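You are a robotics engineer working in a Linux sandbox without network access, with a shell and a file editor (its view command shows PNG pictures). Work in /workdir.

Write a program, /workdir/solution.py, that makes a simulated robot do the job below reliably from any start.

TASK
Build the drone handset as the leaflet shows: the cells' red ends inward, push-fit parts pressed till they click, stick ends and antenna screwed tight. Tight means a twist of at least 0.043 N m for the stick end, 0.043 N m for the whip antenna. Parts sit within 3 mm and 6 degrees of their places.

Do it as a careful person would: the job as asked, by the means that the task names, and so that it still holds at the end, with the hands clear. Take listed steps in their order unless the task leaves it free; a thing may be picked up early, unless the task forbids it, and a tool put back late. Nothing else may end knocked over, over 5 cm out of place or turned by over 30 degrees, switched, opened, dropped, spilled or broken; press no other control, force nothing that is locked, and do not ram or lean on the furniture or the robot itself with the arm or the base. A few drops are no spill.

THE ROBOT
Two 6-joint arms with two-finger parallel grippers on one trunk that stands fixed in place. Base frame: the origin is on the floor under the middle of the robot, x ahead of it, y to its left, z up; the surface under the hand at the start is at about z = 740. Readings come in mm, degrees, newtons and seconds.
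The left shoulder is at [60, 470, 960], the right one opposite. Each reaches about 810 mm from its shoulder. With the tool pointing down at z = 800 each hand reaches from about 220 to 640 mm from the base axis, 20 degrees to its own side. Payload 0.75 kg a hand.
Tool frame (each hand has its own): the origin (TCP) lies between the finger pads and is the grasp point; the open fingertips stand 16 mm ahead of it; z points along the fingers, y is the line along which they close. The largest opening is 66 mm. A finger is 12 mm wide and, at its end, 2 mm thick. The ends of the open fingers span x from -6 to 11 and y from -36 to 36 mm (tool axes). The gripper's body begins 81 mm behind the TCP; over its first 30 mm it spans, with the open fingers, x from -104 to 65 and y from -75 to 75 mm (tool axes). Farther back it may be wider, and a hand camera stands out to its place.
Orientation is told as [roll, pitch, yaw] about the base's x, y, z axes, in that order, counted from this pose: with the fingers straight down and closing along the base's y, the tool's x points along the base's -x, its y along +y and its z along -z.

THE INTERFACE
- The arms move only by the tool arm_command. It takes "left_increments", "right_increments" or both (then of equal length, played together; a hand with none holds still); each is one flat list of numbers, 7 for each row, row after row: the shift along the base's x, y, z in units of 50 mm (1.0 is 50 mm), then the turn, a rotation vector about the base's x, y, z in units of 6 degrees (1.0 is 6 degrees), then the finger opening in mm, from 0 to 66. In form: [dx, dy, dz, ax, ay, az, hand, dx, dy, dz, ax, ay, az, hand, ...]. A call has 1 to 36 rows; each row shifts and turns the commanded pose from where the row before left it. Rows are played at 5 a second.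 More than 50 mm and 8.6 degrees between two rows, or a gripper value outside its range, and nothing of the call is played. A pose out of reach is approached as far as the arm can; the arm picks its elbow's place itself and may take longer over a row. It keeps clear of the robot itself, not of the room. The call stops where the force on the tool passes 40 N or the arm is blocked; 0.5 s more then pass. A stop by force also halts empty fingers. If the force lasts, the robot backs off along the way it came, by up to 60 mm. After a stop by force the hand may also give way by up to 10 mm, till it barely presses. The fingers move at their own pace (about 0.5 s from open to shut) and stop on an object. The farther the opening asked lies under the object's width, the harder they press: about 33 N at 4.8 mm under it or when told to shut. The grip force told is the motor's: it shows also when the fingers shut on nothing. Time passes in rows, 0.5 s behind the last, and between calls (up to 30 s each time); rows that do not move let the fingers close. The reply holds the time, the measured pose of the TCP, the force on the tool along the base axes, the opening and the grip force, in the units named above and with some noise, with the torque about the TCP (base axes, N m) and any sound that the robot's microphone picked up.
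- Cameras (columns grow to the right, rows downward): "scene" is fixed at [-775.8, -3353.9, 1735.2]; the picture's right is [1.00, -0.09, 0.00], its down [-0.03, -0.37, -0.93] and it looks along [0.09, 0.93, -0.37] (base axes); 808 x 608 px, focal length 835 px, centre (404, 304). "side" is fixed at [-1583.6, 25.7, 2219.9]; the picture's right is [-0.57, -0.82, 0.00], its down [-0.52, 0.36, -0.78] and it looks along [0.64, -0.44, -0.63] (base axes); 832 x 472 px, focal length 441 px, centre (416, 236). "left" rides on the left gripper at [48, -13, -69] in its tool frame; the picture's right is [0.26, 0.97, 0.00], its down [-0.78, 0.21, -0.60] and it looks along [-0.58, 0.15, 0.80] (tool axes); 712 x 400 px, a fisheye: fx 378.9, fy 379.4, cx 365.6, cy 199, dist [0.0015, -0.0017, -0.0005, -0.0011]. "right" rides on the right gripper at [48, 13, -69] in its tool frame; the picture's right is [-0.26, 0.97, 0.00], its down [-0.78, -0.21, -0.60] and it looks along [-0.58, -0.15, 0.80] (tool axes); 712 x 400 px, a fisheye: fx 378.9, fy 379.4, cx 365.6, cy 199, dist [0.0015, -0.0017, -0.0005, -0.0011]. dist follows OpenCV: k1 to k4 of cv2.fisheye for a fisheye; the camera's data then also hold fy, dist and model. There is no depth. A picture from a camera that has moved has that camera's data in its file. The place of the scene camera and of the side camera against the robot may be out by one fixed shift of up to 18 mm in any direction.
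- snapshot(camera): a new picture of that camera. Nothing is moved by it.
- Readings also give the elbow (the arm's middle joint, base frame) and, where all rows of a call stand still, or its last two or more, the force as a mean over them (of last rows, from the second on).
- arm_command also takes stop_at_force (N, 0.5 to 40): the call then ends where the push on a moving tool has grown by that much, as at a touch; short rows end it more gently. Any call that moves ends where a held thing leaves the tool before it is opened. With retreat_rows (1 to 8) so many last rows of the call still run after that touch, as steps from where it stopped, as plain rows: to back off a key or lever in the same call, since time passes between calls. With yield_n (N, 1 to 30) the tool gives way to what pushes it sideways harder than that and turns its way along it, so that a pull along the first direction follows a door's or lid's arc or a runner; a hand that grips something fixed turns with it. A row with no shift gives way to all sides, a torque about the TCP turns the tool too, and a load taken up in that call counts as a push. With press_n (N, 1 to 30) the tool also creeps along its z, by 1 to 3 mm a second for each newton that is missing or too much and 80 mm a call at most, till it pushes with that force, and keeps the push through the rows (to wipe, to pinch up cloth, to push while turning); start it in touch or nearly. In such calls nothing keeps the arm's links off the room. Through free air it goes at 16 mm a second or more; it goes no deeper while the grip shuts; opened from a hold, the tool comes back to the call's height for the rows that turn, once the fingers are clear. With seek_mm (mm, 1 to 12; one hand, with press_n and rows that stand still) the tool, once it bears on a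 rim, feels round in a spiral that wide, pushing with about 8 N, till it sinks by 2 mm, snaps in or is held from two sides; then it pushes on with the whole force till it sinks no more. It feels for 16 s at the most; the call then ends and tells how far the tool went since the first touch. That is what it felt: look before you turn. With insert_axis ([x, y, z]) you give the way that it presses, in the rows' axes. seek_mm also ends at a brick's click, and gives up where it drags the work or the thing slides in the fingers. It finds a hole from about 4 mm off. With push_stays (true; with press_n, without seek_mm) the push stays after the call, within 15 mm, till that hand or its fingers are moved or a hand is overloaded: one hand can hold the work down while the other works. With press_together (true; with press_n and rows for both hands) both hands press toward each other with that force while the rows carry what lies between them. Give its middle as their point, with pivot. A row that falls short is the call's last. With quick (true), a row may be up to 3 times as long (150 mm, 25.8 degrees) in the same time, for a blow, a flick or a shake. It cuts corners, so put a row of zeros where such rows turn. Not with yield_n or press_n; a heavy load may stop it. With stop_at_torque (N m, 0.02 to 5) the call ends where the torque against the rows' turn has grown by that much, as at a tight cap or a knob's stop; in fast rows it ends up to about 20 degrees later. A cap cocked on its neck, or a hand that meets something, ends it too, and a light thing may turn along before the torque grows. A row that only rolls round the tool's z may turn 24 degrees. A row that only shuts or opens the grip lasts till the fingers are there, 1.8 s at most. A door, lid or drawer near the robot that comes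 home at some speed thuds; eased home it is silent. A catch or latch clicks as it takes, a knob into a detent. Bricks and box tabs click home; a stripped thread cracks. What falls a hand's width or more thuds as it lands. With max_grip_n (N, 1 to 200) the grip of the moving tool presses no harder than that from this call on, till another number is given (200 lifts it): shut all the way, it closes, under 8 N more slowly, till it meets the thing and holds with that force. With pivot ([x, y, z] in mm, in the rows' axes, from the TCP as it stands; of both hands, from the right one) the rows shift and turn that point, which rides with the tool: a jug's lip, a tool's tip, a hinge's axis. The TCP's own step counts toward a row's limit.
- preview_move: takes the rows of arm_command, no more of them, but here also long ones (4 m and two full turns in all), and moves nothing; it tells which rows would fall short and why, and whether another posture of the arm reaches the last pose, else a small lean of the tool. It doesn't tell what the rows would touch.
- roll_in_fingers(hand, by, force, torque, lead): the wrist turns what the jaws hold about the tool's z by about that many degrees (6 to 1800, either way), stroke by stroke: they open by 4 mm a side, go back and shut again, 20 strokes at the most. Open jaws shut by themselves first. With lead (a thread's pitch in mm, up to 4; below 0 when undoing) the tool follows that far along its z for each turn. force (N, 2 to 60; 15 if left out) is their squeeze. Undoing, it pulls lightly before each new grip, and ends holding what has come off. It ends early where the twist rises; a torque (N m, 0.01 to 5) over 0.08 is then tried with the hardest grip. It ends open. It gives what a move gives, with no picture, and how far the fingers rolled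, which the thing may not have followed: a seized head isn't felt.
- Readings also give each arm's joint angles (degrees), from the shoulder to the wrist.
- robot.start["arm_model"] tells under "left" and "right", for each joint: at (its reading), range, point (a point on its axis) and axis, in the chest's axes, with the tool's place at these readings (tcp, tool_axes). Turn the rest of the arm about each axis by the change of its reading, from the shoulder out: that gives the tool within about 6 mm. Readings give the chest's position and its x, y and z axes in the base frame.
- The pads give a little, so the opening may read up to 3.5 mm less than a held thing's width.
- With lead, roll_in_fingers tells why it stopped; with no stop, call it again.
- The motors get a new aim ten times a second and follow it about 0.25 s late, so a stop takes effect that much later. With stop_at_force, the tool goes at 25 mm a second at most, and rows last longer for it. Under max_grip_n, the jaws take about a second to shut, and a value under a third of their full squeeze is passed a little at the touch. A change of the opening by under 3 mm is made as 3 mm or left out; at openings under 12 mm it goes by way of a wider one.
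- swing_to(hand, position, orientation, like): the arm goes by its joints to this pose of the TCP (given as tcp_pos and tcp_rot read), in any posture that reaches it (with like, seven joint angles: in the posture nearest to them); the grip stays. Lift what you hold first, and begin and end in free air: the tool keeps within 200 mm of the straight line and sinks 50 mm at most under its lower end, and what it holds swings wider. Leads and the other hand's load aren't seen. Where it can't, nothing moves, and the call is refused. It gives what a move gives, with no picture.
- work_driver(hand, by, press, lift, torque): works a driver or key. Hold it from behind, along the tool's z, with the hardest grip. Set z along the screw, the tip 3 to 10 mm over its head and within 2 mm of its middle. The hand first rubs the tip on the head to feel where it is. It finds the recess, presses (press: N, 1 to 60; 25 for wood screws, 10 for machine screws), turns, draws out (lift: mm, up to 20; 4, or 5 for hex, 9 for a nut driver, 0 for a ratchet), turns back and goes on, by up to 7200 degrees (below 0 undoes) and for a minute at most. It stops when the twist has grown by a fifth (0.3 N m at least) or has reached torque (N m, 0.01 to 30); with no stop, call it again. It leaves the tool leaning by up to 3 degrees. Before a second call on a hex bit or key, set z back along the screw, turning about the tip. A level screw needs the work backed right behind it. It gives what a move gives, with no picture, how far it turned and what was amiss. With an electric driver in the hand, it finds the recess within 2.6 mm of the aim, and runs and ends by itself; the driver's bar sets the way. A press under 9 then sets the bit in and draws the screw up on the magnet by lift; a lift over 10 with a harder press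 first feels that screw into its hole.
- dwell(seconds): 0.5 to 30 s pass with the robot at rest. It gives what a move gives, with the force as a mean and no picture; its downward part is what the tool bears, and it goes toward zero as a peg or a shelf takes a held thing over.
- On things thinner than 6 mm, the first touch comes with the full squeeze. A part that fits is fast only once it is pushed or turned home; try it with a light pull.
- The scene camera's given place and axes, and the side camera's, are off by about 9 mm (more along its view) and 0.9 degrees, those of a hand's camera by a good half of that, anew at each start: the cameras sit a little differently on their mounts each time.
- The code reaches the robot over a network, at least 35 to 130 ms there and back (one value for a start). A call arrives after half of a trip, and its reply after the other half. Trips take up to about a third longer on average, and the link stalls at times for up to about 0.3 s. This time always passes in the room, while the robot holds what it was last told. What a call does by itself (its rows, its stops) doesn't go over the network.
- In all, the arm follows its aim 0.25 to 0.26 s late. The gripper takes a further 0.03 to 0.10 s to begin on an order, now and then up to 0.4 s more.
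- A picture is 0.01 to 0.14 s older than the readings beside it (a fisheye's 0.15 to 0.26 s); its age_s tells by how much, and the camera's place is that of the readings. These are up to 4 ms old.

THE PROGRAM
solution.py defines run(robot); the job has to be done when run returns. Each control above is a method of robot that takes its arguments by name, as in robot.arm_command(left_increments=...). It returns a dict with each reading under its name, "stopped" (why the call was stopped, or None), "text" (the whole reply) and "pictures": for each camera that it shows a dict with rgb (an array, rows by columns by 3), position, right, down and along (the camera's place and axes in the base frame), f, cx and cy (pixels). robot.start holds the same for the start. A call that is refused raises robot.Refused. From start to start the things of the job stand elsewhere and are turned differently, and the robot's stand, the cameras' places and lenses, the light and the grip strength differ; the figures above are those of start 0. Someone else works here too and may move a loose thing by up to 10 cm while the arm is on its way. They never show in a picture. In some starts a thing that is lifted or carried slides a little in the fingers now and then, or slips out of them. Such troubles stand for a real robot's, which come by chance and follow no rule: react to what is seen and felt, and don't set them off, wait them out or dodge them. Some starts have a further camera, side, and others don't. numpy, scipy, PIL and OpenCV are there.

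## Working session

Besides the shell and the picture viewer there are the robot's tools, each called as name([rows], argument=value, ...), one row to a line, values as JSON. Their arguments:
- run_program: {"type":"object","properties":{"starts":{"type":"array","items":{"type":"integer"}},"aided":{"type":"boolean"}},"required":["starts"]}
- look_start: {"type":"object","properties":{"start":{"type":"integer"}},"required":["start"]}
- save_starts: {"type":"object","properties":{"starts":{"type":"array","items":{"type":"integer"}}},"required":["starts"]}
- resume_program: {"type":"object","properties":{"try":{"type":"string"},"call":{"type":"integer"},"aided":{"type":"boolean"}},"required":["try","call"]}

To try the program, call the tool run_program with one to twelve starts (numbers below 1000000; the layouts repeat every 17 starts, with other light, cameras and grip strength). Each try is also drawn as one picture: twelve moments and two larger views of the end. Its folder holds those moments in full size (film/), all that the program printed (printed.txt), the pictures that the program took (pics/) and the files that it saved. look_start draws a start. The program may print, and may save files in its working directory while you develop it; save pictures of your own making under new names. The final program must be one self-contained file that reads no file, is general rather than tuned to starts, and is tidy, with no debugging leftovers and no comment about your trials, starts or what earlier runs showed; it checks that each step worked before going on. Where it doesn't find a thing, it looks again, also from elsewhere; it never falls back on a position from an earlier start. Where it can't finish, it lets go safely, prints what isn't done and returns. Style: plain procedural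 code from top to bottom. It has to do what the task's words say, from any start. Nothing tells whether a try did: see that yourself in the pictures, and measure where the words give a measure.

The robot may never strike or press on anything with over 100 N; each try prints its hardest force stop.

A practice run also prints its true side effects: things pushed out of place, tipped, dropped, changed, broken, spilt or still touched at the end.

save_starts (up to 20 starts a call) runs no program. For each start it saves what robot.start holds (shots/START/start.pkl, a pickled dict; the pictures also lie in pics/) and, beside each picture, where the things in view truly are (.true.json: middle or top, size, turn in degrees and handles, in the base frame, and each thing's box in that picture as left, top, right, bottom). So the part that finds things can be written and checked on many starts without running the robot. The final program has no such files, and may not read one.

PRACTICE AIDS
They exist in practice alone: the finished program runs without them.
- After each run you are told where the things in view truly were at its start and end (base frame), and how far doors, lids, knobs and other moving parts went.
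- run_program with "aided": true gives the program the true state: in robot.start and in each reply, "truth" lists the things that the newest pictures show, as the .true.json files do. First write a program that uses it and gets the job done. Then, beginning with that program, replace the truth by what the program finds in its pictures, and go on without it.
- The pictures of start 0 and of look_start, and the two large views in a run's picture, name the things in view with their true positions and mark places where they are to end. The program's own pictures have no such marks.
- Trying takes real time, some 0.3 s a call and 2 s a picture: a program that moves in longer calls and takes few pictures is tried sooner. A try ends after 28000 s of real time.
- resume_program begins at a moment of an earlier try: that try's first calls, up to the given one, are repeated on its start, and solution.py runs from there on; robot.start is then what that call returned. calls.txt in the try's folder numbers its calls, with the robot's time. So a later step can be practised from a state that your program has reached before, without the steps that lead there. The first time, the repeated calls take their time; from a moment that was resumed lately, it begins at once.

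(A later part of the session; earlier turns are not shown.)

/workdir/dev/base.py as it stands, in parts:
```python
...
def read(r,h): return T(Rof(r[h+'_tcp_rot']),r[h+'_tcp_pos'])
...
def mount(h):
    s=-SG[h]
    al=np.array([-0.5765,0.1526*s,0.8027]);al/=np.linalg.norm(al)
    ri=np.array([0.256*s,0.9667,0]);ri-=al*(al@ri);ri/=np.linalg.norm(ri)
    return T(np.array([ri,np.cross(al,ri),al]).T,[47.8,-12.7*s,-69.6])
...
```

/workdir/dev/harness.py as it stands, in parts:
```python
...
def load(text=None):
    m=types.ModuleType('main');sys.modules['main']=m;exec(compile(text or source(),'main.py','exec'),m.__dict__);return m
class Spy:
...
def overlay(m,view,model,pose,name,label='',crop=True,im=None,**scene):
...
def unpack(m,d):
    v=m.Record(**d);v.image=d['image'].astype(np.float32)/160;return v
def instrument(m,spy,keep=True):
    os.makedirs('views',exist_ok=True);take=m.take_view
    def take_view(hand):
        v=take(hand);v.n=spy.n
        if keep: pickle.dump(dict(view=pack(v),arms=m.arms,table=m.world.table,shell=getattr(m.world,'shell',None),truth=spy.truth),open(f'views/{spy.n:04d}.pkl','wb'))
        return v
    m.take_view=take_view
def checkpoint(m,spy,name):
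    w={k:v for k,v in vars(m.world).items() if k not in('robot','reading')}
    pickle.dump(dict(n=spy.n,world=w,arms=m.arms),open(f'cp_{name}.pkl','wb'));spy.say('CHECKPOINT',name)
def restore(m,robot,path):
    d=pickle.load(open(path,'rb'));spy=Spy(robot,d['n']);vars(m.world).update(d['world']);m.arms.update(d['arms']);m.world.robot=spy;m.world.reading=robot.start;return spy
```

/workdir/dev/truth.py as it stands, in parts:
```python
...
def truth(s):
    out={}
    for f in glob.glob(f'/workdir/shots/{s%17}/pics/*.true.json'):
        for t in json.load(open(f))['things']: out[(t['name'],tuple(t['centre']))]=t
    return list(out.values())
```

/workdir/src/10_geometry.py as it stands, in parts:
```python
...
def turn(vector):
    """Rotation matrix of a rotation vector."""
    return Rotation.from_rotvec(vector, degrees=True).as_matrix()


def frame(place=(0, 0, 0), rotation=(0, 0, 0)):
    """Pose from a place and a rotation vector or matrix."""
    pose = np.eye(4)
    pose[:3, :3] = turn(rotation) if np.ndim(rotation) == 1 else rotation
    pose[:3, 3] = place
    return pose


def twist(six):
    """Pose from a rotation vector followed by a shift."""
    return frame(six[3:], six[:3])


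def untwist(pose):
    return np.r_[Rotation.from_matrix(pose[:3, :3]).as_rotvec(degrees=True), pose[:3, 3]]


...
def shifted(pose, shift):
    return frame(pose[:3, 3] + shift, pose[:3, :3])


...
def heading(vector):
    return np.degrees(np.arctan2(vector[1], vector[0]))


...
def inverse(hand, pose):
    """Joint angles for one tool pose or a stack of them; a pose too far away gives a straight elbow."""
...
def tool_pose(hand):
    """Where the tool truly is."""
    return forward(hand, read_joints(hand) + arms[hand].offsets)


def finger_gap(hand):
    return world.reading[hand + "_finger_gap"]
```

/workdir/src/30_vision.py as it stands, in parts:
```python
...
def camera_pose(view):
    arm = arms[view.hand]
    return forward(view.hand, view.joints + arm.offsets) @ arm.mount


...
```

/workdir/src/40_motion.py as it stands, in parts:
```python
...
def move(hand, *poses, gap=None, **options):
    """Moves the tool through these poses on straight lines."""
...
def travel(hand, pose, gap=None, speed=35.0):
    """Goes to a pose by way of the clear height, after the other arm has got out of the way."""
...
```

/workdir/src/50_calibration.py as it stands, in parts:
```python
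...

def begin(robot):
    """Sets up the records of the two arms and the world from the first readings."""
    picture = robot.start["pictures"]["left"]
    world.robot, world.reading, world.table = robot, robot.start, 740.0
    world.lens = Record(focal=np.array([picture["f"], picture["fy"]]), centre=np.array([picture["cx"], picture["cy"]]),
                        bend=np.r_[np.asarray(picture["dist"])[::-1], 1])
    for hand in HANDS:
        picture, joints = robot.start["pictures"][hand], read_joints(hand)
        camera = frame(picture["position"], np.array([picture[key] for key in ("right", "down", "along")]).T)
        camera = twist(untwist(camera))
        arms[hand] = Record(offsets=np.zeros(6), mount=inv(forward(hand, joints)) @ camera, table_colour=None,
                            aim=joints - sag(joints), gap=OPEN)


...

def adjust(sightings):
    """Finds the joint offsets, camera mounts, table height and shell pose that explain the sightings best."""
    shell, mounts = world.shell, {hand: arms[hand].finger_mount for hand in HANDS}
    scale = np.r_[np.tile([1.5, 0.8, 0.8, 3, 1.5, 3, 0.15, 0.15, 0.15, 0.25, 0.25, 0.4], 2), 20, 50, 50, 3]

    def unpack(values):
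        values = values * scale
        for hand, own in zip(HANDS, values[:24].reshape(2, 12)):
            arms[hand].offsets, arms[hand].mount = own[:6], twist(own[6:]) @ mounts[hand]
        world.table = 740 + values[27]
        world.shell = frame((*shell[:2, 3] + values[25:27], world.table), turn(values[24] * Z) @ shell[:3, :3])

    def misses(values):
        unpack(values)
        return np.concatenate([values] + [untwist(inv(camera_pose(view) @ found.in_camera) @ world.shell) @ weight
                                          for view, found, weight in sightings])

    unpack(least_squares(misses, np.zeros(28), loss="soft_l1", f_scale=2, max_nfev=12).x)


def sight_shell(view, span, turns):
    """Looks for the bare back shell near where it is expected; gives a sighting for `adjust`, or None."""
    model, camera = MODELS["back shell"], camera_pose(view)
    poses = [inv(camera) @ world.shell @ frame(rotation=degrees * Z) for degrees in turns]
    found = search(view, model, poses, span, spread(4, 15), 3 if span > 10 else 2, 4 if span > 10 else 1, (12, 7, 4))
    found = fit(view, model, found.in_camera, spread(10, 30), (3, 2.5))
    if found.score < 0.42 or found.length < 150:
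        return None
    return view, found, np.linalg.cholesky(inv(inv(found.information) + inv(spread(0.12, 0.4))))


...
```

run_program(starts=[3,7], aided=true)

```text
start 3: the program ran to its end; ended at 135 s after 72 calls; force stops 0; side effects: none; picture: runs/009_start3/film.png
truly, at the start (base frame, mm): main board middle [524.0, 270.0, 746.0], turned -48.0 degrees; round speaker middle [349.0, 49.0, 745.0], turned -91.0 degrees; round cell middle [380.0, -222.0, 749.0], turned 117.0 degrees; stick gimbal middle [425.0, 231.0, 763.0], turned -72.0 degrees; round cell middle [633.0, 156.0, 749.0], turned 107.0 degrees; stick gimbal middle [329.0, 276.0, 763.0], turned 9.0 degrees; radio module middle [561.0, 141.0, 747.0], turned -80.0 degrees; cooling fan middle [434.0, -203.0, 744.0], turned -134.0 degrees; display middle [269.0, -131.0, 750.0], turned -78.0 degrees; stick end middle [594.0, -33.0, 746.0], turned 147.0 degrees; trim knob middle [455.0, -312.0, 747.0], turned -44.0 degrees; stick end middle [360.0, 16.0, 746.0], turned 83.0 degrees; trim knob middle [346.0, -300.0, 747.0], turned 57.0 degrees; toggle switch middle [564.0, 86.0, 747.0], turned 44.0 degrees; toggle switch middle [680.0, -276.0, 747.0], turned -87.0 degrees; toggle switch middle [591.0, 33.0, 747.0], turned 167.0 degrees
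truly, at the end (base frame, mm): main board middle [524.0, 270.0, 746.0], turned -48.0 degrees; round speaker middle [349.0, 49.0, 745.0], turned -91.0 degrees; round cell middle [380.0, -222.0, 749.0], turned 117.0 degrees; stick gimbal middle [425.0, 231.0, 763.0], turned -72.0 degrees; round cell middle [633.0, 156.0, 749.0], turned 107.0 degrees; stick gimbal middle [329.0, 276.0, 763.0], turned 9.0 degrees; radio module middle [561.0, 141.0, 747.0], turned -80.0 degrees; cooling fan middle [434.0, -203.0, 744.0], turned -134.0 degrees; display middle [269.0, -131.0, 750.0], turned -78.0 degrees; stick end middle [594.0, -33.0, 746.0], turned 147.0 degrees; trim knob middle [455.0, -312.0, 747.0], turned -44.0 degrees; stick end middle [360.0, 16.0, 746.0], turned 83.0 degrees; toggle switch middle [564.0, 86.0, 747.0], turned 44.0 degrees; toggle switch middle [680.0, -276.0, 747.0], turned -87.0 degrees; toggle switch middle [591.0, 33.0, 747.0], turned 167.0 degrees; toggle switch middle [481.0, -364.0, 747.0], turned 34.0 degrees
left mount [ 45.06 -11.81 -69.54]
right mount [ 50.98  12.06 -76.75]
shell [468.23  75.95] 0.5085391351963638
17 [0.51, 0.61, 0.6, 0.57, 0.6, 0.55, 0.51, 0.52, 0.58, 0.53, 0.63, 0.63, 0.6, 0.64, 0.66, 0.64, 0.64]
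rms [0.22 0.22 0.09 1.13 0.27 0.33] table 740.0192801566654 [460.35  64.73] -90.45971801681401
[ 0.25  0.33 -0.72 -1.86  0.12  3.59] [ 0.06 -0.01  0.01 -0.02  0.    0.04]
[-0.4  -0.08 -0.02  0.03  1.31  3.21] [-0.07  0.    0.01 -0.01  0.   -0.01]
cpu 29.150894134

start 7: the program ran to its end; ended at 140 s after 74 calls; force stops 0; side effects: none; picture: runs/009_start7/film.png
truly, at the start (base frame, mm): main board middle [394.0, 436.0, 746.0], turned -144.0 degrees; round speaker middle [273.0, -37.0, 745.0], turned 30.0 degrees; round cell middle [320.0, 149.0, 749.0], turned -119.0 degrees; stick gimbal middle [317.0, 53.0, 763.0], turned -159.0 degrees; round cell middle [403.0, -203.0, 749.0], turned -37.0 degrees; stick gimbal middle [346.0, 259.0, 763.0], turned 135.0 degrees; radio module middle [325.0, -197.0, 747.0], turned 167.0 degrees; cooling fan middle [363.0, -24.0, 744.0], turned -95.0 degrees; display middle [435.0, -285.0, 750.0], turned 35.0 degrees; stick end middle [655.0, 151.0, 746.0], turned -162.0 degrees; trim knob middle [745.0, -260.0, 747.0], turned 111.0 degrees; stick end middle [622.0, -61.0, 746.0], turned 104.0 degrees; trim knob middle [324.0, -46.0, 747.0], turned 142.0 degrees; toggle switch middle [316.0, -290.0, 747.0], turned -22.0 degrees; toggle switch middle [551.0, -131.0, 749.0], turned 137.0 degrees; toggle switch middle [543.0, -161.0, 749.0], turned -180.0 degrees
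truly, at the end (base frame, mm): main board middle [394.0, 436.0, 746.0], turned -144.0 degrees; round speaker middle [273.0, -37.0, 745.0], turned 30.0 degrees; round cell middle [320.0, 149.0, 749.0], turned -119.0 degrees; stick gimbal middle [317.0, 53.0, 763.0], turned -159.0 degrees; round cell middle [403.0, -203.0, 749.0], turned -37.0 degrees; stick gimbal middle [346.0, 259.0, 763.0], turned 135.0 degrees; radio module middle [325.0, -197.0, 747.0], turned 167.0 degrees; cooling fan middle [363.0, -24.0, 744.0], turned -95.0 degrees; display middle [435.0, -285.0, 750.0], turned 35.0 degrees; stick end middle [655.0, 151.0, 746.0], turned -162.0 degrees; trim knob middle [745.0, -260.0, 747.0], turned 111.0 degrees; stick end middle [622.0, -61.0, 746.0], turned 104.0 degrees; trim knob middle [324.0, -46.0, 747.0], turned 142.0 degrees; toggle switch middle [316.0, -290.0, 747.0], turned -22.0 degrees; toggle switch middle [551.0, -131.0, 749.0], turned 137.0 degrees; toggle switch middle [543.0, -161.0, 749.0], turned -180.0 degrees
left mount [ 52.99 -14.84 -81.26]
right mount [ 54.14  18.41 -72.22]
shell [450.64  69.46] 0.6455018093948629
18 [0.65, 0.57, 0.56, 0.61, 0.55, 0.51, 0.52, 0.52, 0.49, 0.57, 0.51, 0.59, 0.66, 0.62, 0.62, 0.69, 0.66, 0.63]
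rms [0.31 0.19 0.19 1.84 1.02 0.83] table 739.6503854956458 [454.59  74.81] -89.18629374002377
[-0.21  0.02  0.21  3.32  2.94 -3.  ] [ 0.    0.01 -0.01 -0.    0.   -0.  ]
[ 1.35  0.23 -0.06 -1.36 -1.33  1.52] [-0. -0.  0. -0.  0.  0.]
cpu 31.032448463999998
```

```bash
cd /workdir; cat > /tmp/t.py <<'E'
import sys;sys.path.insert(0,'/workdir/dev')
from harness import *
m=load()
for run in sys.argv[1:]:
  s=int(run.split('start')[1])%17
  st=pickle.load(open(f'shots/{s}/start.pkl','rb'))
  class R: start=st
  m.begin(R)
  S=[]
  for f in sorted(glob.glob(f'runs/{run}/views/*.pkl'))[18:]:
    d=pickle.load(open(f,'rb'));m.arms.update(d['arms']);m.world.table=d['table'];m.world.shell=d['shell'];v=unpack(m,d['view'])
    x=m.sight_shell(v,40,(-4,0,4))
    if x: S.append(x)
  pickle.dump((S,m.arms,m.world.shell),open(f'/tmp/S_{run}.pkl','wb'))
  print([t for t in d['truth'] if 'shell' in str(t)][:1])
E
python /tmp/t.py 009_start3 009_start7; cat dev/truth.py; python - <<'E'
import sys;sys.path.insert(0,'/workdir/dev')
from truth import *
for s in (3,7):
    for t in truth(s):
        print(t if isinstance(t,str) else str(t)[:200]) if 'shell' in str(t) else None
E
```

```text
[]
[]
import json,glob,numpy as np
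def truth(s):
    out={}
    for f in glob.glob(f'/workdir/shots/{s%17}/pics/*.true.json'):
        for t in json.load(open(f))['things']: out[(t['name'],tuple(t['centre']))]=t
    return list(out.values())
```

```bash
cd /workdir; python - <<'E'
p='src/50_calibration.py';s=open(p).read()
old=s[s.index("def adjust"):s.index("def sight_shell")]
new='''def adjust(sightings):
    """Finds the joint offsets, camera mounts, table height and shell pose that explain the sightings best."""
    shell = world.shell
    scale = np.r_[np.tile([1.5, 0.8, 0.8, 3, 1.5, 3, 0.15, 0.15, 0.15, 0.25, 0.25, 0.4], 2), 20, 50, 50, 3]

    def misses(values):
        for hand, own in zip(HANDS, (values * scale)[:24].reshape(2, 12)):
            arms[hand].offsets, arms[hand].mount = own[:6], twist(own[6:]) @ arms[hand].finger_mount
        yaw, x, y, z = (values * scale)[24:]
        world.table = NOMINAL_TABLE + z
        world.shell = frame((shell[0, 3] + x, shell[1, 3] + y, world.table), turn(yaw * Z) @ shell[:3, :3])
        seen = np.array([untwist(inv(camera_pose(view) @ found.in_camera) @ world.shell) @ weight
                         for view, found, weight in sightings])
        return seen, 1 / np.sqrt(1 + (seen ** 2).sum(1, keepdims=True) / 16)

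    values = np.zeros(28)
    for step in range(6):
        seen, trust = misses(values)
        trust = trust if step > 1 else 1
        slopes = np.array([((misses(values + 0.01 * d)[0] - seen) * trust).ravel() / 0.01 for d in np.eye(28)]).T
        values -= np.linalg.solve(slopes.T @ slopes + np.eye(28), slopes.T @ (seen * trust).ravel() + values)
    misses(values)


'''
s=s.replace(old,new).replace("robot.start, 740.0","robot.start, NOMINAL_TABLE").replace("def begin(robot):","NOMINAL_TABLE = 740.0\n\n\ndef begin(robot):")
open(p,'w').write(s)
E
cat > /tmp/t2.py <<'E'
import sys;sys.path.insert(0,'/workdir/dev')
from harness import *
m=load()
for run in sys.argv[1:]:
  s=int(run.split('start')[1])%17
  st=pickle.load(open(f'shots/{s}/start.pkl','rb'))
  class R: start=st
  m.begin(R)
  S,a,m.world.shell=pickle.load(open(f'/tmp/S_{run}.pkl','rb'));m.arms.update(a)
  t=time.time();m.adjust(S);print(time.time()-t)
  R=np.array([m.untwist(m.inv(m.camera_pose(v)@f.in_camera)@m.world.shell) for v,f,w in S])
  print(R)
  print('rms',np.sqrt((R**2).mean(0)),'table',m.world.table,m.world.shell[:2,3],m.heading(m.world.shell[:,0]))
  for h in m.HANDS: print(m.arms[h].offsets,m.untwist(m.arms[h].mount@m.inv(m.arms[h].finger_mount)))
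E
python /tmp/t2.py 009_start3 009_start7
```

```text
0.4858720302581787
[[-0.01 -0.23 -0.07  0.11  0.18 -0.63]
 [ 0.1  -0.09  0.05 -0.49 -0.14 -0.18]
 [-0.18 -0.12 -0.21 -0.26  0.2   0.11]
 [-0.08 -0.17  0.03  0.92  0.53  0.38]
 [-0.11 -0.03 -0.    0.05 -0.32 -0.33]
 [-0.24 -0.16 -0.04  0.01  0.11  0.37]
 [-0.19 -0.28 -0.04  0.34 -0.27  0.16]
 [-0.25 -0.19 -0.06  0.22 -0.11  0.11]
 [ 0.26 -0.09  0.07 -0.61  0.38 -0.06]
 [-0.06 -0.1  -0.02  0.33 -0.16 -0.45]
 [-0.03  0.09  0.1   0.05  0.18 -0.27]
 [-0.32  0.15  0.16  0.39 -0.26  0.21]
 [-0.05  0.03  0.06  0.15 -0.23  0.09]
 [-0.18  0.11  0.02 -0.31 -0.16  0.13]
 [-0.08 -0.15  0.13  0.55  0.05  0.14]
 [-0.12  0.2  -0.11 -0.52  0.3  -0.15]]
rms [0.17 0.15 0.09 0.41 0.25 0.28] table 739.7901007525084 [459.93  65.68] -90.2834523935252
[ 0.19  0.26 -0.58 -1.91  0.02  3.36] [ 0.14  0.    0.01 -0.1   0.06  0.16]
[-0.36  0.   -0.11 -0.02  1.28  3.14] [-0.26  0.02  0.01 -0.07 -0.08 -0.12]
0.5005533695220947
[[ 0.2  -0.24 -0.09  0.72  0.49 -0.24]
 [ 0.01 -0.03  0.24 -0.03  0.01 -0.05]
 [-0.17 -0.1  -0.21  0.09  0.21  0.22]
 [-0.32  0.28  0.32 -2.36 -2.43 -2.76]
 [ 0.03 -0.32  0.48 -0.66 -2.6   0.09]
 [-0.3  -0.11 -0.01 -0.18  0.75  0.54]
 [-0.17 -0.06  0.06 -0.14  0.27  0.4 ]
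 [-0.25 -0.36 -0.02  1.23 -0.11  0.33]
 [-0.3   0.03 -0.16  0.36 -0.4  -0.86]
 [ 0.4  -0.    0.22 -0.85  0.2   0.45]
 [ 0.19  0.05 -0.02  0.65 -0.21 -0.7 ]
 [-0.02  0.13  0.01 -0.35  0.01 -0.37]
 [-0.12  0.01  0.01  0.05  0.19  0.55]
 [ 0.06 -0.15  0.    0.16 -0.24  0.32]
 [ 0.01 -0.08 -0.08 -0.07 -0.03  0.05]
 [ 0.17 -0.2  -0.12  0.42 -0.14  0.03]
 [-0.06 -0.01 -0.09 -0.1   0.22 -0.39]]
rms [0.2  0.17 0.18 0.76 0.91 0.78] table 737.5458105950668 [452.56  76.26] -89.08853489310344
[-0.38  0.14  0.21  3.32  3.01 -3.2 ] [ 0.24  0.07 -0.01 -0.28 -0.21  0.06]
[ 1.55  0.25  0.2  -1.4  -1.6   1.67] [-0.09  0.12  0.   -0.2   0.12 -0.06]
```

```bash
cd /workdir; tail -22 runs/009_start7/trace.txt | cut -c1-200; ls runs/009_start7/pics | tail -5; cat runs/009_start7/pics/$(ls runs/009_start7/pics | grep json | grep -v true | tail -1) | head -c 900; tail -5 runs/009_start7/calls.txt | cut -c1-200
```

```text
[35]   arm_ l 5  [480.7, 268.8, 911.2] [-1.4, 3.0, -28.9] F [-9.6, 4.8, -1.4] g 66.0 0.1 t 42.3  
[37]   arm_ l 7  [484.7, 134.1, 913.6] [-0.7, 2.6, -35.4] F [-13.3, 11.0, -2.5] g 66.0 0.0 t 44.4  
[39]   arm_ l 10  [380.0, 151.4, 910.8] [-0.5, 1.7, -58.9] F [8.3, -8.0, -0.6] g 66.0 0.0 t 49.4  
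[41]   arm_ l 11  [437.0, 181.5, 889.1] [11.2, -2.7, -107.8] F [8.5, -7.4, -1.7] g 66.0 0.0 t 53.8  
[43]   arm_ l 21  [336.5, 76.7, 861.3] [-13.1, -10.5, -7.1] F [0.9, 0.5, 2.9] g 66.0 0.1 t 60.8  
[45]   arm_ l 12  [426.3, 88.4, 856.3] [-7.9, 13.8, -62.8] F [-14.3, 13.2, 0.2] g 66.0 0.1 t 65.3  
[47]   arm_ l 14  [503.3, 120.2, 859.4] [-7.1, -1.6, -129.0] F [-7.4, 4.5, -0.5] g 66.0 0.1 t 69.7  
[49]   arm_ l 26  [389.7, 19.2, 850.8] [2.2, 5.9, 6.1] F [2.2, 0.1, -2.6] g 66.0 0.1 t 76.3  
[51]   arm_ l 11  [449.5, 8.9, 861.6] [-4.8, 15.0, 68.4] F [15.1, -15.9, -2.0] g 66.0 0.1 t 79.9  
[53]   arm_ l 36  [497.7, 57.5, 854.2] [10.5, 4.3, -143.1] F [6.3, -7.0, -3.0] g 66.0 0.0 t 89.0  
[54]   arm_ l 9  [509.1, 69.2, 857.6] [1.4, 12.2, 169.1] F [-8.3, 6.2, -2.1] g 66.0 0.1 t 91.3  
[56]   arm_ l 30  [296.7, 140.9, 867.6] [20.4, -10.1, -59.9] F [4.7, -8.0, -2.3] g 66.0 0.1 t 99.0  
[58]   arm_ l 13  [425.7, 125.8, 945.8] [-15.2, 10.5, -60.3] F [-14.3, 10.9, -2.9] g 66.0 0.1 t 103.4  
[60]   arm_ l 14  [382.6, 213.3, 867.7] [-15.8, -23.5, -53.7] F [7.6, -5.5, -2.8] g 66.0 0.0 t 107.6  
[62]   arm_ l 11  [297.7, 437.9, 992.0] [-3.3, -2.8, -1.0] F [5.0, -0.4, 1.0] g 66.0 0.0 t 111.2  
[63]   arm_ r 18  [385.1, -24.9, 924.5] [0.8, 1.6, 69.0] F [-10.7, -14.4, -3.0] g 65.7 0.0 t 115.4  
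[65]   arm_ r 10  [342.0, 25.2, 893.8] [8.5, -3.8, 22.7] F [9.4, 14.3, -0.5] g 65.7 0.1 t 120.2  
[67]   arm_ r 20  [464.7, -49.9, 867.4] [-10.2, -4.1, 120.8] F [-10.3, -9.2, 0.3] g 65.7 0.0 t 127.0  
[69]   arm_ r 11  [360.7, -72.3, 848.1] [-5.8, -21.2, 70.1] F [7.3, 7.7, -3.3] g 65.7 0.1 t 131.8  
[71]   arm_ r 7  [417.2, -97.1, 875.3] [18.1, -19.7, 68.1] F [-5.4, -4.8, 1.2] g 65.7 0.1 t 135.2  
[73]   arm_ r 11  [330.1, -40.7, 871.7] [-22.5, -7.4, 72.7] F [5.1, 9.7, -2.1] g 65.7 0.1 t 139.5  
[74] CHECKPOINT cal
086_right.png
089_right.json
089_right.png
091_right.json
091_right.png
{"position": [278.1, -81.8, 924.9], "right": [-0.763, 0.5544, -0.3322], "down": [0.1684, 0.6667, 0.726], "along": [0.6239, 0.4981, -0.6021], "f": 378.9, "cx": 365.6, "cy": 199.0, "fy": 379.4, "dist": [0.0015, -0.0017, -0.0005, -0.0011], "model": "fisheye", "age_s": 0.157}70 131.8 s snapshot
71 135.2 s arm_command
72 135.3 s snapshot
73 139.5 s arm_command
74 139.5 s snapshot
```

```bash
cd /workdir; cat > /tmp/t3.py <<'E'
import sys;sys.path.insert(0,'/workdir/dev')
from harness import *
import json
m=load()
run=sys.argv[1]
st=pickle.load(open(f'shots/7/start.pkl','rb'))
class R: start=st
m.begin(R)
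nom={h:m.arms[h].mount for h in m.HANDS}
J=[f for f in sorted(glob.glob(f'runs/{run}/pics/*.json')) if 'true' not in f and '/000_' not in f]
V=sorted(glob.glob(f'runs/{run}/views/*.pkl'));print(len(J),len(V))
for j,f in list(zip(J,V))[16:]:
    c=json.load(open(j));v=pickle.load(open(f,'rb'))['view']
    cam=m.twist(m.untwist(m.frame(c['position'],np.array([c[k] for k in ('right','down','along')]).T)))
    print(j[-14:],f[-8:],c['age_s'],m.inverse(v['hand'],cam@m.inv(nom[v['hand']]))-v['joints'],v['joints'].round())
E
python /tmp/t3.py 009_start7
```

```text
35 35
/043_left.json 0036.pkl 0.24 [-0.07  0.12 -0.22 -0.01  0.12 -0.04] [-25.  27.  80.  -1.  76.   4.]
/045_left.json 0038.pkl 0.23 [-0.04  0.33 -0.6  -0.02  0.24  0.01] [-38.  44.  50.  -1.  88.  -3.]
/048_left.json 0040.pkl 0.245 [-0.08  0.24 -0.39 -0.05  0.2   0.01] [-45.  24.  86.  -0.  72.  14.]
/050_left.json 0042.pkl 0.234 [-0.19  0.24 -0.41  0.07  0.28 -0.14] [-38.  22.  95.   2.  52.  69.]
/053_left.json 0044.pkl 0.222 [ 0.02  0.08 -0.13 -0.02  0.02  0.09] [-54.  23. 100.  -2.  41. -45.]
/055_left.json 0046.pkl 0.241 [-0.06  0.63 -1.13 -0.07  0.54 -0.1 ] [-45.  57.  39.  -3. 100.  17.]
/058_left.json 0048.pkl 0.234 [-0.19  0.65 -1.26 -0.03  0.67 -0.19] [-38.  60.  30.  -1.  97.  91.]
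/061_left.json 0050.pkl 0.216 [-0.01  0.08 -0.18  0.02  0.08  0.03] [-52.  54.  43.  -4.  88. -58.]
/063_left.json 0052.pkl 0.213 [-0.07 -0.12  0.3   0.07 -0.22 -0.03] [ -46.   51.   49.  -12.   70. -112.]
/067_left.json 0055.pkl 0.234 [-0.25  0.11 -0.19  0.14  0.14 -0.21] [-44.  50.  50.   6.  69. 146.]
/070_left.json 0057.pkl 0.217 [-0.04  0.15 -0.36 -0.23  0.19  0.3 ] [-65.  15. 113.  29.  48. -25.]
/072_left.json 0059.pkl 0.233 [-0.05  0.34 -0.58 -0.08  0.26 -0.11] [-39.  44.  45. -11. 106.  18.]
/075_left.json 0061.pkl 0.216 [-0.13  0.1  -0.21  0.02  0.08 -0.12] [-27.  14. 116. -38.  43.  57.]
079_right.json 0064.pkl 0.171 [-0.09 -0.11  0.05  0.01  0.06 -0.13] [ 54.  46.  44.   0.  92. -15.]
081_right.json 0066.pkl 0.163 [ 0.02 -0.08  0.06 -0.06 -0.01  0.06] [59. 42. 58.  5. 72. 35.]
084_right.json 0068.pkl 0.184 [-0.13  0.07 -0.2   0.    0.05 -0.11] [ 46.  45.  59.   1.  66. -75.]
086_right.json 0070.pkl 0.17 [-0.07 -0.06  0.1   0.04 -0.06 -0.08] [ 53.  25. 101.   1.  33. -17.]
089_right.json 0072.pkl 0.181 [-0.06 -0.04  0.06  0.07 -0.11 -0.23] [ 37.  33.  81.  29.  62. -48.]
091_right.json 0074.pkl 0.157 [-0.12 -0.18  0.22  0.   -0.17 -0.06] [ 66.  30.  87. -26.  56.   8.]
```

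```bash
cd /workdir; python - <<'E'
import sys,pickle;sys.path.insert(0,'/workdir/dev')
from truth import *
T=truth(7)
print(T[0])
for t in T: print(t['name'],t['centre'],t.get('size'),t.get('turn',t.get('yaw')))
d=pickle.load(open('runs/009_start7/views/0030.pkl','rb'));print(type(d['truth']),len(d['truth']),str(d['truth'])[:500])
E
ls -la --time-style=full-iso runs/009_start7/views | awk '{print $7,$9}' | sed -n '4p;$p'
```

```text
{'name': 'main board', 'centre': [394.0, 436.0, 746.0], 'size': [44.0, 76.0, 12.0], 'yaw': -144.0, 'tilt': 0, 'foot_top_z': [740.0, 751.0], 'box': [540, 113, 599, 167]}
main board [394.0, 436.0, 746.0] [44.0, 76.0, 12.0] -144.0
round speaker [273.0, -37.0, 745.0] [26.0, 26.0, 11.0] 30.0
round cell [320.0, 149.0, 749.0] [65.0, 18.0, 18.0] -119.0
stick gimbal [317.0, 53.0, 763.0] [46.0, 46.0, 47.0] -159.0
round cell [403.0, -203.0, 749.0] [65.0, 18.0, 18.0] -37.0
stick gimbal [346.0, 259.0, 763.0] [46.0, 46.0, 47.0] 135.0
radio module [325.0, -197.0, 747.0] [28.0, 24.0, 14.0] 167.0
cooling fan [363.0, -24.0, 744.0] [23.0, 23.0, 8.0] -95.0
display [435.0, -285.0, 750.0] [38.0, 26.0, 21.0] 35.0
stick end [655.0, 151.0, 746.0] [13.0, 13.0, 20.0] -162.0
trim knob [745.0, -260.0, 747.0] [17.0, 17.0, 15.0] 111.0
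stick end [622.0, -61.0, 746.0] [13.0, 13.0, 20.0] 104.0
trim knob [324.0, -46.0, 747.0] [17.0, 17.0, 15.0] 142.0
toggle switch [316.0, -290.0, 747.0] [14.0, 14.0, 48.0] -22.0
toggle switch [551.0, -131.0, 749.0] [14.0, 14.0, 48.0] 137.0
toggle switch [543.0, -161.0, 749.0] [14.0, 14.0, 48.0] -180.0
<class 'list'> 16 [{'name': 'main board', 'centre': [394.0, 436.0, 746.0], 'size': [44.0, 76.0, 12.0], 'yaw': -144.0, 'tilt': 0, 'foot_top_z': [740.0, 751.0]}, {'name': 'round cell', 'centre': [320.0, 149.0, 749.0], 'size': [65.0, 18.0, 18.0], 'yaw': -119.0, 'tilt': 0, 'foot_top_z': [740.0, 758.0]}, {'name': 'stick gimbal', 'centre': [317.0, 53.0, 763.0], 'size': [46.0, 46.0, 47.0], 'yaw': -159.0, 'tilt': 0, 'foot_top_z': [740.0, 787.0]}, {'name': 'round cell', 'centre': [403.0, -203.0, 749.0], 'size': [65.0, 18.
09:48:49.951974748 0002.pkl
09:51:26.406223995 0074.pkl
```

```bash
cd /workdir; cat > solution.py <<'E'
import sys;sys.path.insert(0,'/workdir/dev')
from harness import *
def run(robot):
    m=load();spy=restore(m,robot,'/workdir/runs/009_start7/cp_cal.pkl');instrument(m,spy)
    globals().update({k:v for k,v in vars(m).items() if not k.startswith('__')})
    h='left'
    g=world.shell@frame((-90.45,3,24),90*Z)@frame(rotation=TOOL_DOWN)
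    alt=g@frame(rotation=180*Z)
    print(inverse(h,g).round(),inverse(h,alt).round())
    if abs(inverse(h,alt)[5])<abs(inverse(h,g)[5]): g=alt
    travel(h,shifted(g,50*Z),gap=20)
    for k in range(4): spy.dwell(seconds=0.5)
    world.reading=spy.last
    v=take_view(h);s=sight_shell(v,10,(0,))
    seen=camera_pose(v)@s[1].in_camera;print('shell',s[1].score,untwist(inv(world.shell)@seen))
    overlay(m,v,MODELS['back shell'],s[1].in_camera,'o1.jpg')
    g=seen@inv(world.shell)@g;world.shell=seen
    move(h,g,speed=15,pause=3);print('at',untwist(inv(g)@tool_pose(h)))
    move(h,gap=0,pause=5,max_grip_n=20);print('gap',finger_gap(h))
    held=inv(tool_pose(h))@world.shell
    to=shifted(g,(3,160,0))
    move(h,to,speed=12,pause=3);print('at',untwist(inv(to)@tool_pose(h)))
    move(h,gap=20,pause=4)
    world.shell=tool_pose(h)@held
    move(h,shifted(to,70*Z),gap=66,pause=4)
    v=take_view(h);s=sight_shell(v,40,(-8,-4,0,4,8))
    if s:
        seen=camera_pose(v)@s[1].in_camera;print('shell',s[1].score,untwist(inv(world.shell)@seen));world.shell=seen
        overlay(m,v,MODELS['back shell'],s[1].in_camera,'o2.jpg')
    print(world.shell[:3,3])
    checkpoint(m,spy,'moved')
E
echo
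```

```text
(no output)
```

resume_program(try="009_start7", call=74, aided=true)

```text
start 7: the program ran to its end; ended at 164 s after 13 calls; force stops 0; side effects: none; picture: runs/010_start7/film.png
truly, at the start (base frame, mm): main board middle [394.0, 436.0, 746.0], turned -144.0 degrees; round speaker middle [273.0, -37.0, 745.0], turned 30.0 degrees; round cell middle [320.0, 149.0, 749.0], turned -119.0 degrees; stick gimbal middle [317.0, 53.0, 763.0], turned -159.0 degrees; round cell middle [403.0, -203.0, 749.0], turned -37.0 degrees; stick gimbal middle [346.0, 259.0, 763.0], turned 135.0 degrees; radio module middle [325.0, -197.0, 747.0], turned 167.0 degrees; cooling fan middle [363.0, -24.0, 744.0], turned -95.0 degrees; display middle [435.0, -285.0, 750.0], turned 35.0 degrees; stick end middle [655.0, 151.0, 746.0], turned -162.0 degrees; trim knob middle [745.0, -260.0, 747.0], turned 111.0 degrees; stick end middle [622.0, -61.0, 746.0], turned 104.0 degrees; trim knob middle [324.0, -46.0, 747.0], turned 142.0 degrees; toggle switch middle [316.0, -290.0, 747.0], turned -22.0 degrees; toggle switch middle [551.0, -131.0, 749.0], turned 137.0 degrees; toggle switch middle [543.0, -161.0, 749.0], turned -180.0 degrees
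truly, at the end (base frame, mm): main board middle [394.0, 436.0, 746.0], turned -144.0 degrees; round speaker middle [273.0, -37.0, 745.0], turned 30.0 degrees; round cell middle [320.0, 149.0, 749.0], turned -119.0 degrees; stick gimbal middle [317.0, 53.0, 763.0], turned -159.0 degrees; round cell middle [403.0, -203.0, 749.0], turned -37.0 degrees; stick gimbal middle [346.0, 259.0, 763.0], turned 135.0 degrees; radio module middle [325.0, -197.0, 747.0], turned 167.0 degrees; cooling fan middle [363.0, -24.0, 744.0], turned -95.0 degrees; display middle [435.0, -285.0, 750.0], turned 35.0 degrees; stick end middle [655.0, 151.0, 746.0], turned -162.0 degrees; stick end middle [622.0, -61.0, 746.0], turned 104.0 degrees; trim knob middle [324.0, -46.0, 747.0], turned 142.0 degrees; toggle switch middle [316.0, -290.0, 747.0], turned -22.0 degrees; toggle switch middle [652.0, -235.0, 747.0], turned 153.0 degrees; handset front shell middle [581.0, 401.0, 755.0], turned -108.0 degrees; whip antenna middle [495.0, -284.0, 786.0], turned -90.0 degrees
[-38.  44.  80.   0.  56. -38.] [-38.  44.  80.   0.  56. 142.]
shell 0.553161163490154 [ 0.62  0.19  0.15 -2.69 -0.47 -2.23]
at [ 0.18  0.27 -0.27  2.19  1.71  1.18]
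gap 2.7
at [-0.48  0.22  0.28  2.86 -1.64  0.85]
shell 0.5145619557505245 [-0.03 -1.01 -0.08  4.14 -0.02  1.84]
[456.68 235.56 738.81]
```

```bash
cd /workdir; cut -c1-260 runs/010_start7/trace.txt
```

```text
[75]   arm_ r 14  [286.1, -452.2, 991.1] [0.8, 0.6, 0.1] F [5.7, 0.6, 2.4] g 65.7 0.0 t 143.7  
[76]   arm_ l 16  [460.2, 152.5, 814.3] [-4.3, -0.9, -0.1] F [1.6, -2.0, 3.0] g 19.8 0.0 t 147.4  
[77]   dwel r 0 {'seconds': 0.5} [284.5, -452.5, 991.1] [1.1, 0.9, 0.2] F [4.09, 1.58, 0.28] g 65.7 0.0 t 148.5  
[78]   dwel r 0 {'seconds': 0.5} [284.5, -452.5, 991.1] [1.1, 0.9, 0.2] F [3.79, 1.27, 0.11] g 65.7 0.0 t 149.6  
[79]   dwel r 0 {'seconds': 0.5} [284.4, -452.6, 991.1] [1.1, 0.9, 0.2] F [3.48, 1.32, 0.14] g 65.7 0.0 t 150.6  
[80]   dwel r 0 {'seconds': 0.5} [284.4, -452.6, 991.0] [1.1, 0.9, 0.2] F [3.51, 1.04, 0.44] g 65.7 0.0 t 151.7  
[82]   arm_ l 7  [458.1, 156.7, 762.1] [-4.0, -1.3, 0.5] F [2.05, -1.01, 2.98] g 19.8 0.1 t 154.3  
[83]   arm_ l 5 {'max_grip_n': 20} [457.0, 156.0, 761.8] [-3.8, -1.3, 0.4] F [-1.54, 0.83, 4.07] g 2.7 18.5 t 156.7  
[84]   arm_ l 17  [464.5, 316.4, 762.1] [-2.5, -2.6, 0.4] F [8.21, -5.55, -4.39] g 2.7 17.9 t 160.6  
[85]   arm_ l 4  [464.4, 321.1, 762.3] [-2.2, -2.7, 0.4] F [4.48, -2.47, -3.4] g 19.8 0.0 t 162.2  
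[86]   arm_ l 7  [464.9, 321.5, 830.2] [-3.4, -2.4, 0.6] F [-0.09, -0.74, -4.8] g 65.4 0.0 t 164.1  
[87] CHECKPOINT moved
```

View /workdir/runs/010_start7/film.png

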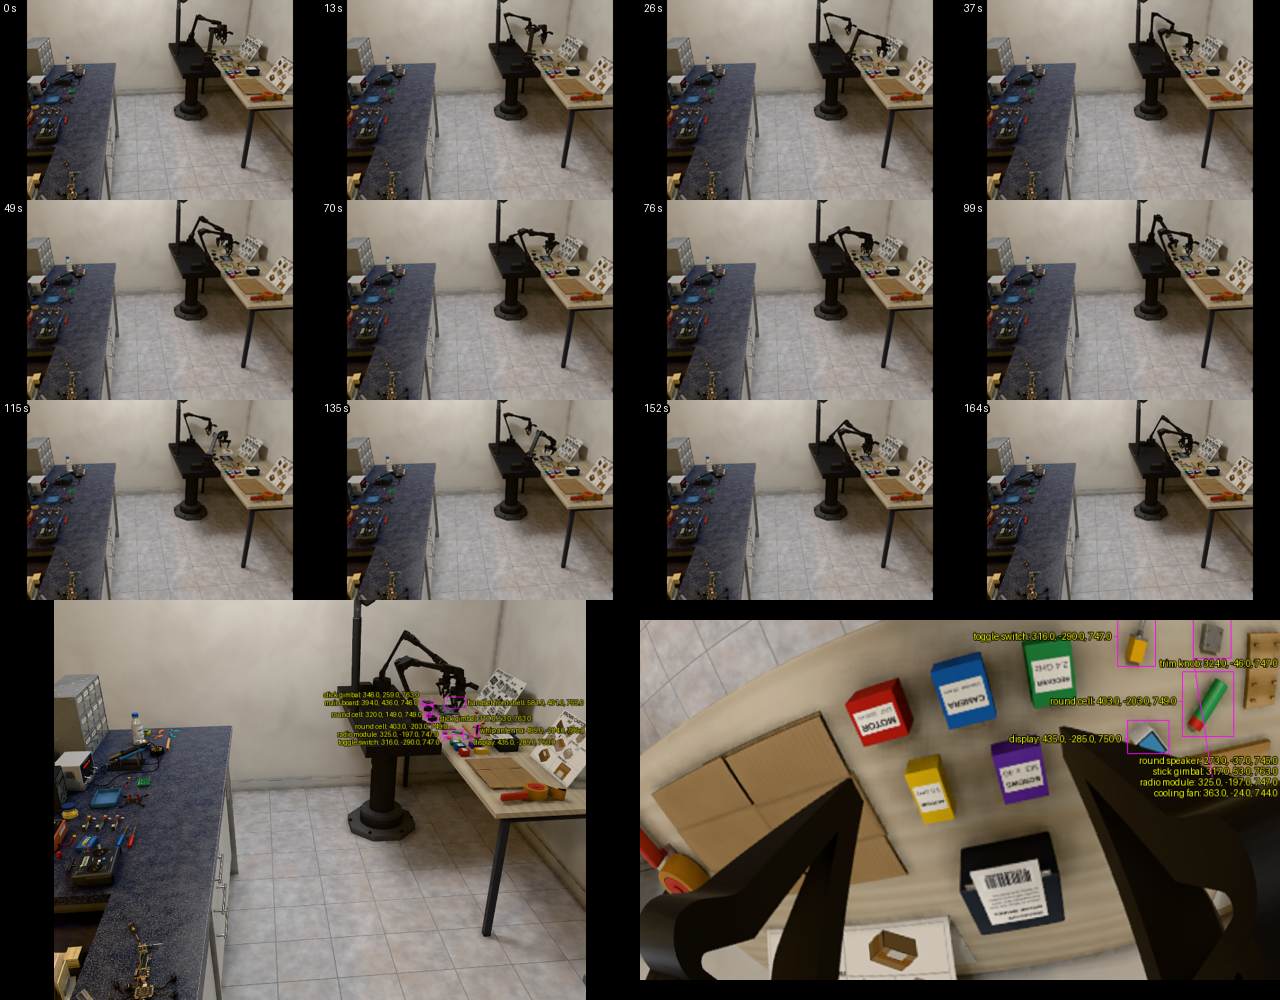

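```bash
cd /workdir; cat > solution.py <<'E'
import sys;sys.path.insert(0,'/workdir/dev')
from harness import *
def run(robot):
    m=load();spy=restore(m,robot,'/workdir/runs/010_start7/cp_moved.pkl');instrument(m,spy)
    globals().update({k:v for k,v in vars(m).items() if not k.startswith('__')})
    h='left'
    a=frame((460,230,900),TOOL_DOWN);b=frame((400,100,880),turn(-40*Z)@TOOL_DOWN)
    for p,sp,pause in ((a,35,0),(b,35,0),(shifted(b,-50*Z),15,0),(a,35,3)):
        move(h,p,speed=sp,pause=pause);o=[]
        for k in range(5):
            o.append(robot.snapshot(camera=h)['pictures'][h]['position'])
            time.sleep(0.1)
        time.sleep(2);e=np.array(robot.snapshot(camera=h)['pictures'][h]['position'])
        print(sp,pause,[np.round(np.array(x)-e,1).tolist() for x in o])
        world.reading=robot.dwell(seconds=0.5);print(' err',untwist(inv(p)@tool_pose(h)))
E
echo
```

```text
(no output)
```

resume_program(try="010_start7", call=87)

```text
start 7: the program ran to its end; ended at 187 s after 32 calls; force stops 0; side effects: none; picture: runs/011_start7/film.png
truly, at the start (base frame, mm): main board middle [394.0, 436.0, 746.0], turned -144.0 degrees; round speaker middle [273.0, -37.0, 745.0], turned 30.0 degrees; round cell middle [320.0, 149.0, 749.0], turned -119.0 degrees; stick gimbal middle [317.0, 53.0, 763.0], turned -159.0 degrees; round cell middle [403.0, -203.0, 749.0], turned -37.0 degrees; stick gimbal middle [346.0, 259.0, 763.0], turned 135.0 degrees; radio module middle [325.0, -197.0, 747.0], turned 167.0 degrees; cooling fan middle [363.0, -24.0, 744.0], turned -95.0 degrees; display middle [435.0, -285.0, 750.0], turned 35.0 degrees; stick end middle [655.0, 151.0, 746.0], turned -162.0 degrees; trim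 knob middle [745.0, -260.0, 747.0], turned 111.0 degrees; stick end middle [622.0, -61.0, 746.0], turned 104.0 degrees; trim knob middle [324.0, -46.0, 747.0], turned 142.0 degrees; toggle switch middle [316.0, -290.0, 747.0], turned -22.0 degrees; toggle switch middle [551.0, -131.0, 749.0], turned 137.0 degrees; toggle switch middle [543.0, -161.0, 749.0], turned -180.0 degrees
truly, at the end (base frame, mm): main board middle [394.0, 436.0, 746.0], turned -144.0 degrees; round speaker middle [273.0, -37.0, 745.0], turned 30.0 degrees; round cell middle [320.0, 149.0, 749.0], turned -119.0 degrees; stick gimbal middle [317.0, 53.0, 763.0], turned -159.0 degrees; round cell middle [403.0, -203.0, 749.0], turned -37.0 degrees; stick gimbal middle [346.0, 259.0, 763.0], turned 135.0 degrees; radio module middle [325.0, -197.0, 747.0], turned 167.0 degrees; cooling fan middle [363.0, -24.0, 744.0], turned -95.0 degrees; display middle [435.0, -285.0, 750.0], turned 35.0 degrees; stick end middle [655.0, 151.0, 746.0], turned -162.0 degrees; trim knob middle [745.0, -260.0, 747.0], turned 111.0 degrees; trim knob middle [324.0, -46.0, 747.0], turned 142.0 degrees; toggle switch middle [316.0, -290.0, 747.0], turned -22.0 degrees; toggle switch middle [551.0, -131.0, 749.0], turned 137.0 degrees; toggle switch middle [543.0, -161.0, 749.0], turned -180.0 degrees; toggle switch middle [652.0, -235.0, 747.0], turned 153.0 degrees
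35 0 [[-0.3, 0.4, -0.5], [-0.2, 0.3, -0.3], [-0.3, 0.3, -0.3], [-0.2, 0.3, -0.2], [-0.2, 0.3, -0.2]]
 err [-0.02  0.1  -0.31  0.27  2.9   0.83]
35 0 [[-0.3, 0.4, 0.0], [-0.2, 0.3, -0.1], [-0.2, 0.3, -0.1], [-0.1, 0.2, -0.1], [-0.1, 0.2, -0.1]]
 err [ 0.12 -0.11  0.31 -1.28 -1.32 -1.98]
15 0 [[0.4, -0.7, 0.9], [0.2, -0.4, 0.4], [0.1, -0.4, 0.4], [0.1, -0.3, 0.5], [0.1, -0.3, 0.5]]
 err [-0.02 -0.31  0.3  -1.02 -0.51 -1.86]
35 3 [[0.2, -0.2, -0.2], [0.2, -0.2, -0.2], [0.2, -0.2, -0.2], [0.2, -0.2, -0.2], [0.2, -0.2, -0.2]]
 err [ 0.18  0.02 -0.1  -0.34  1.3   0.39]
```

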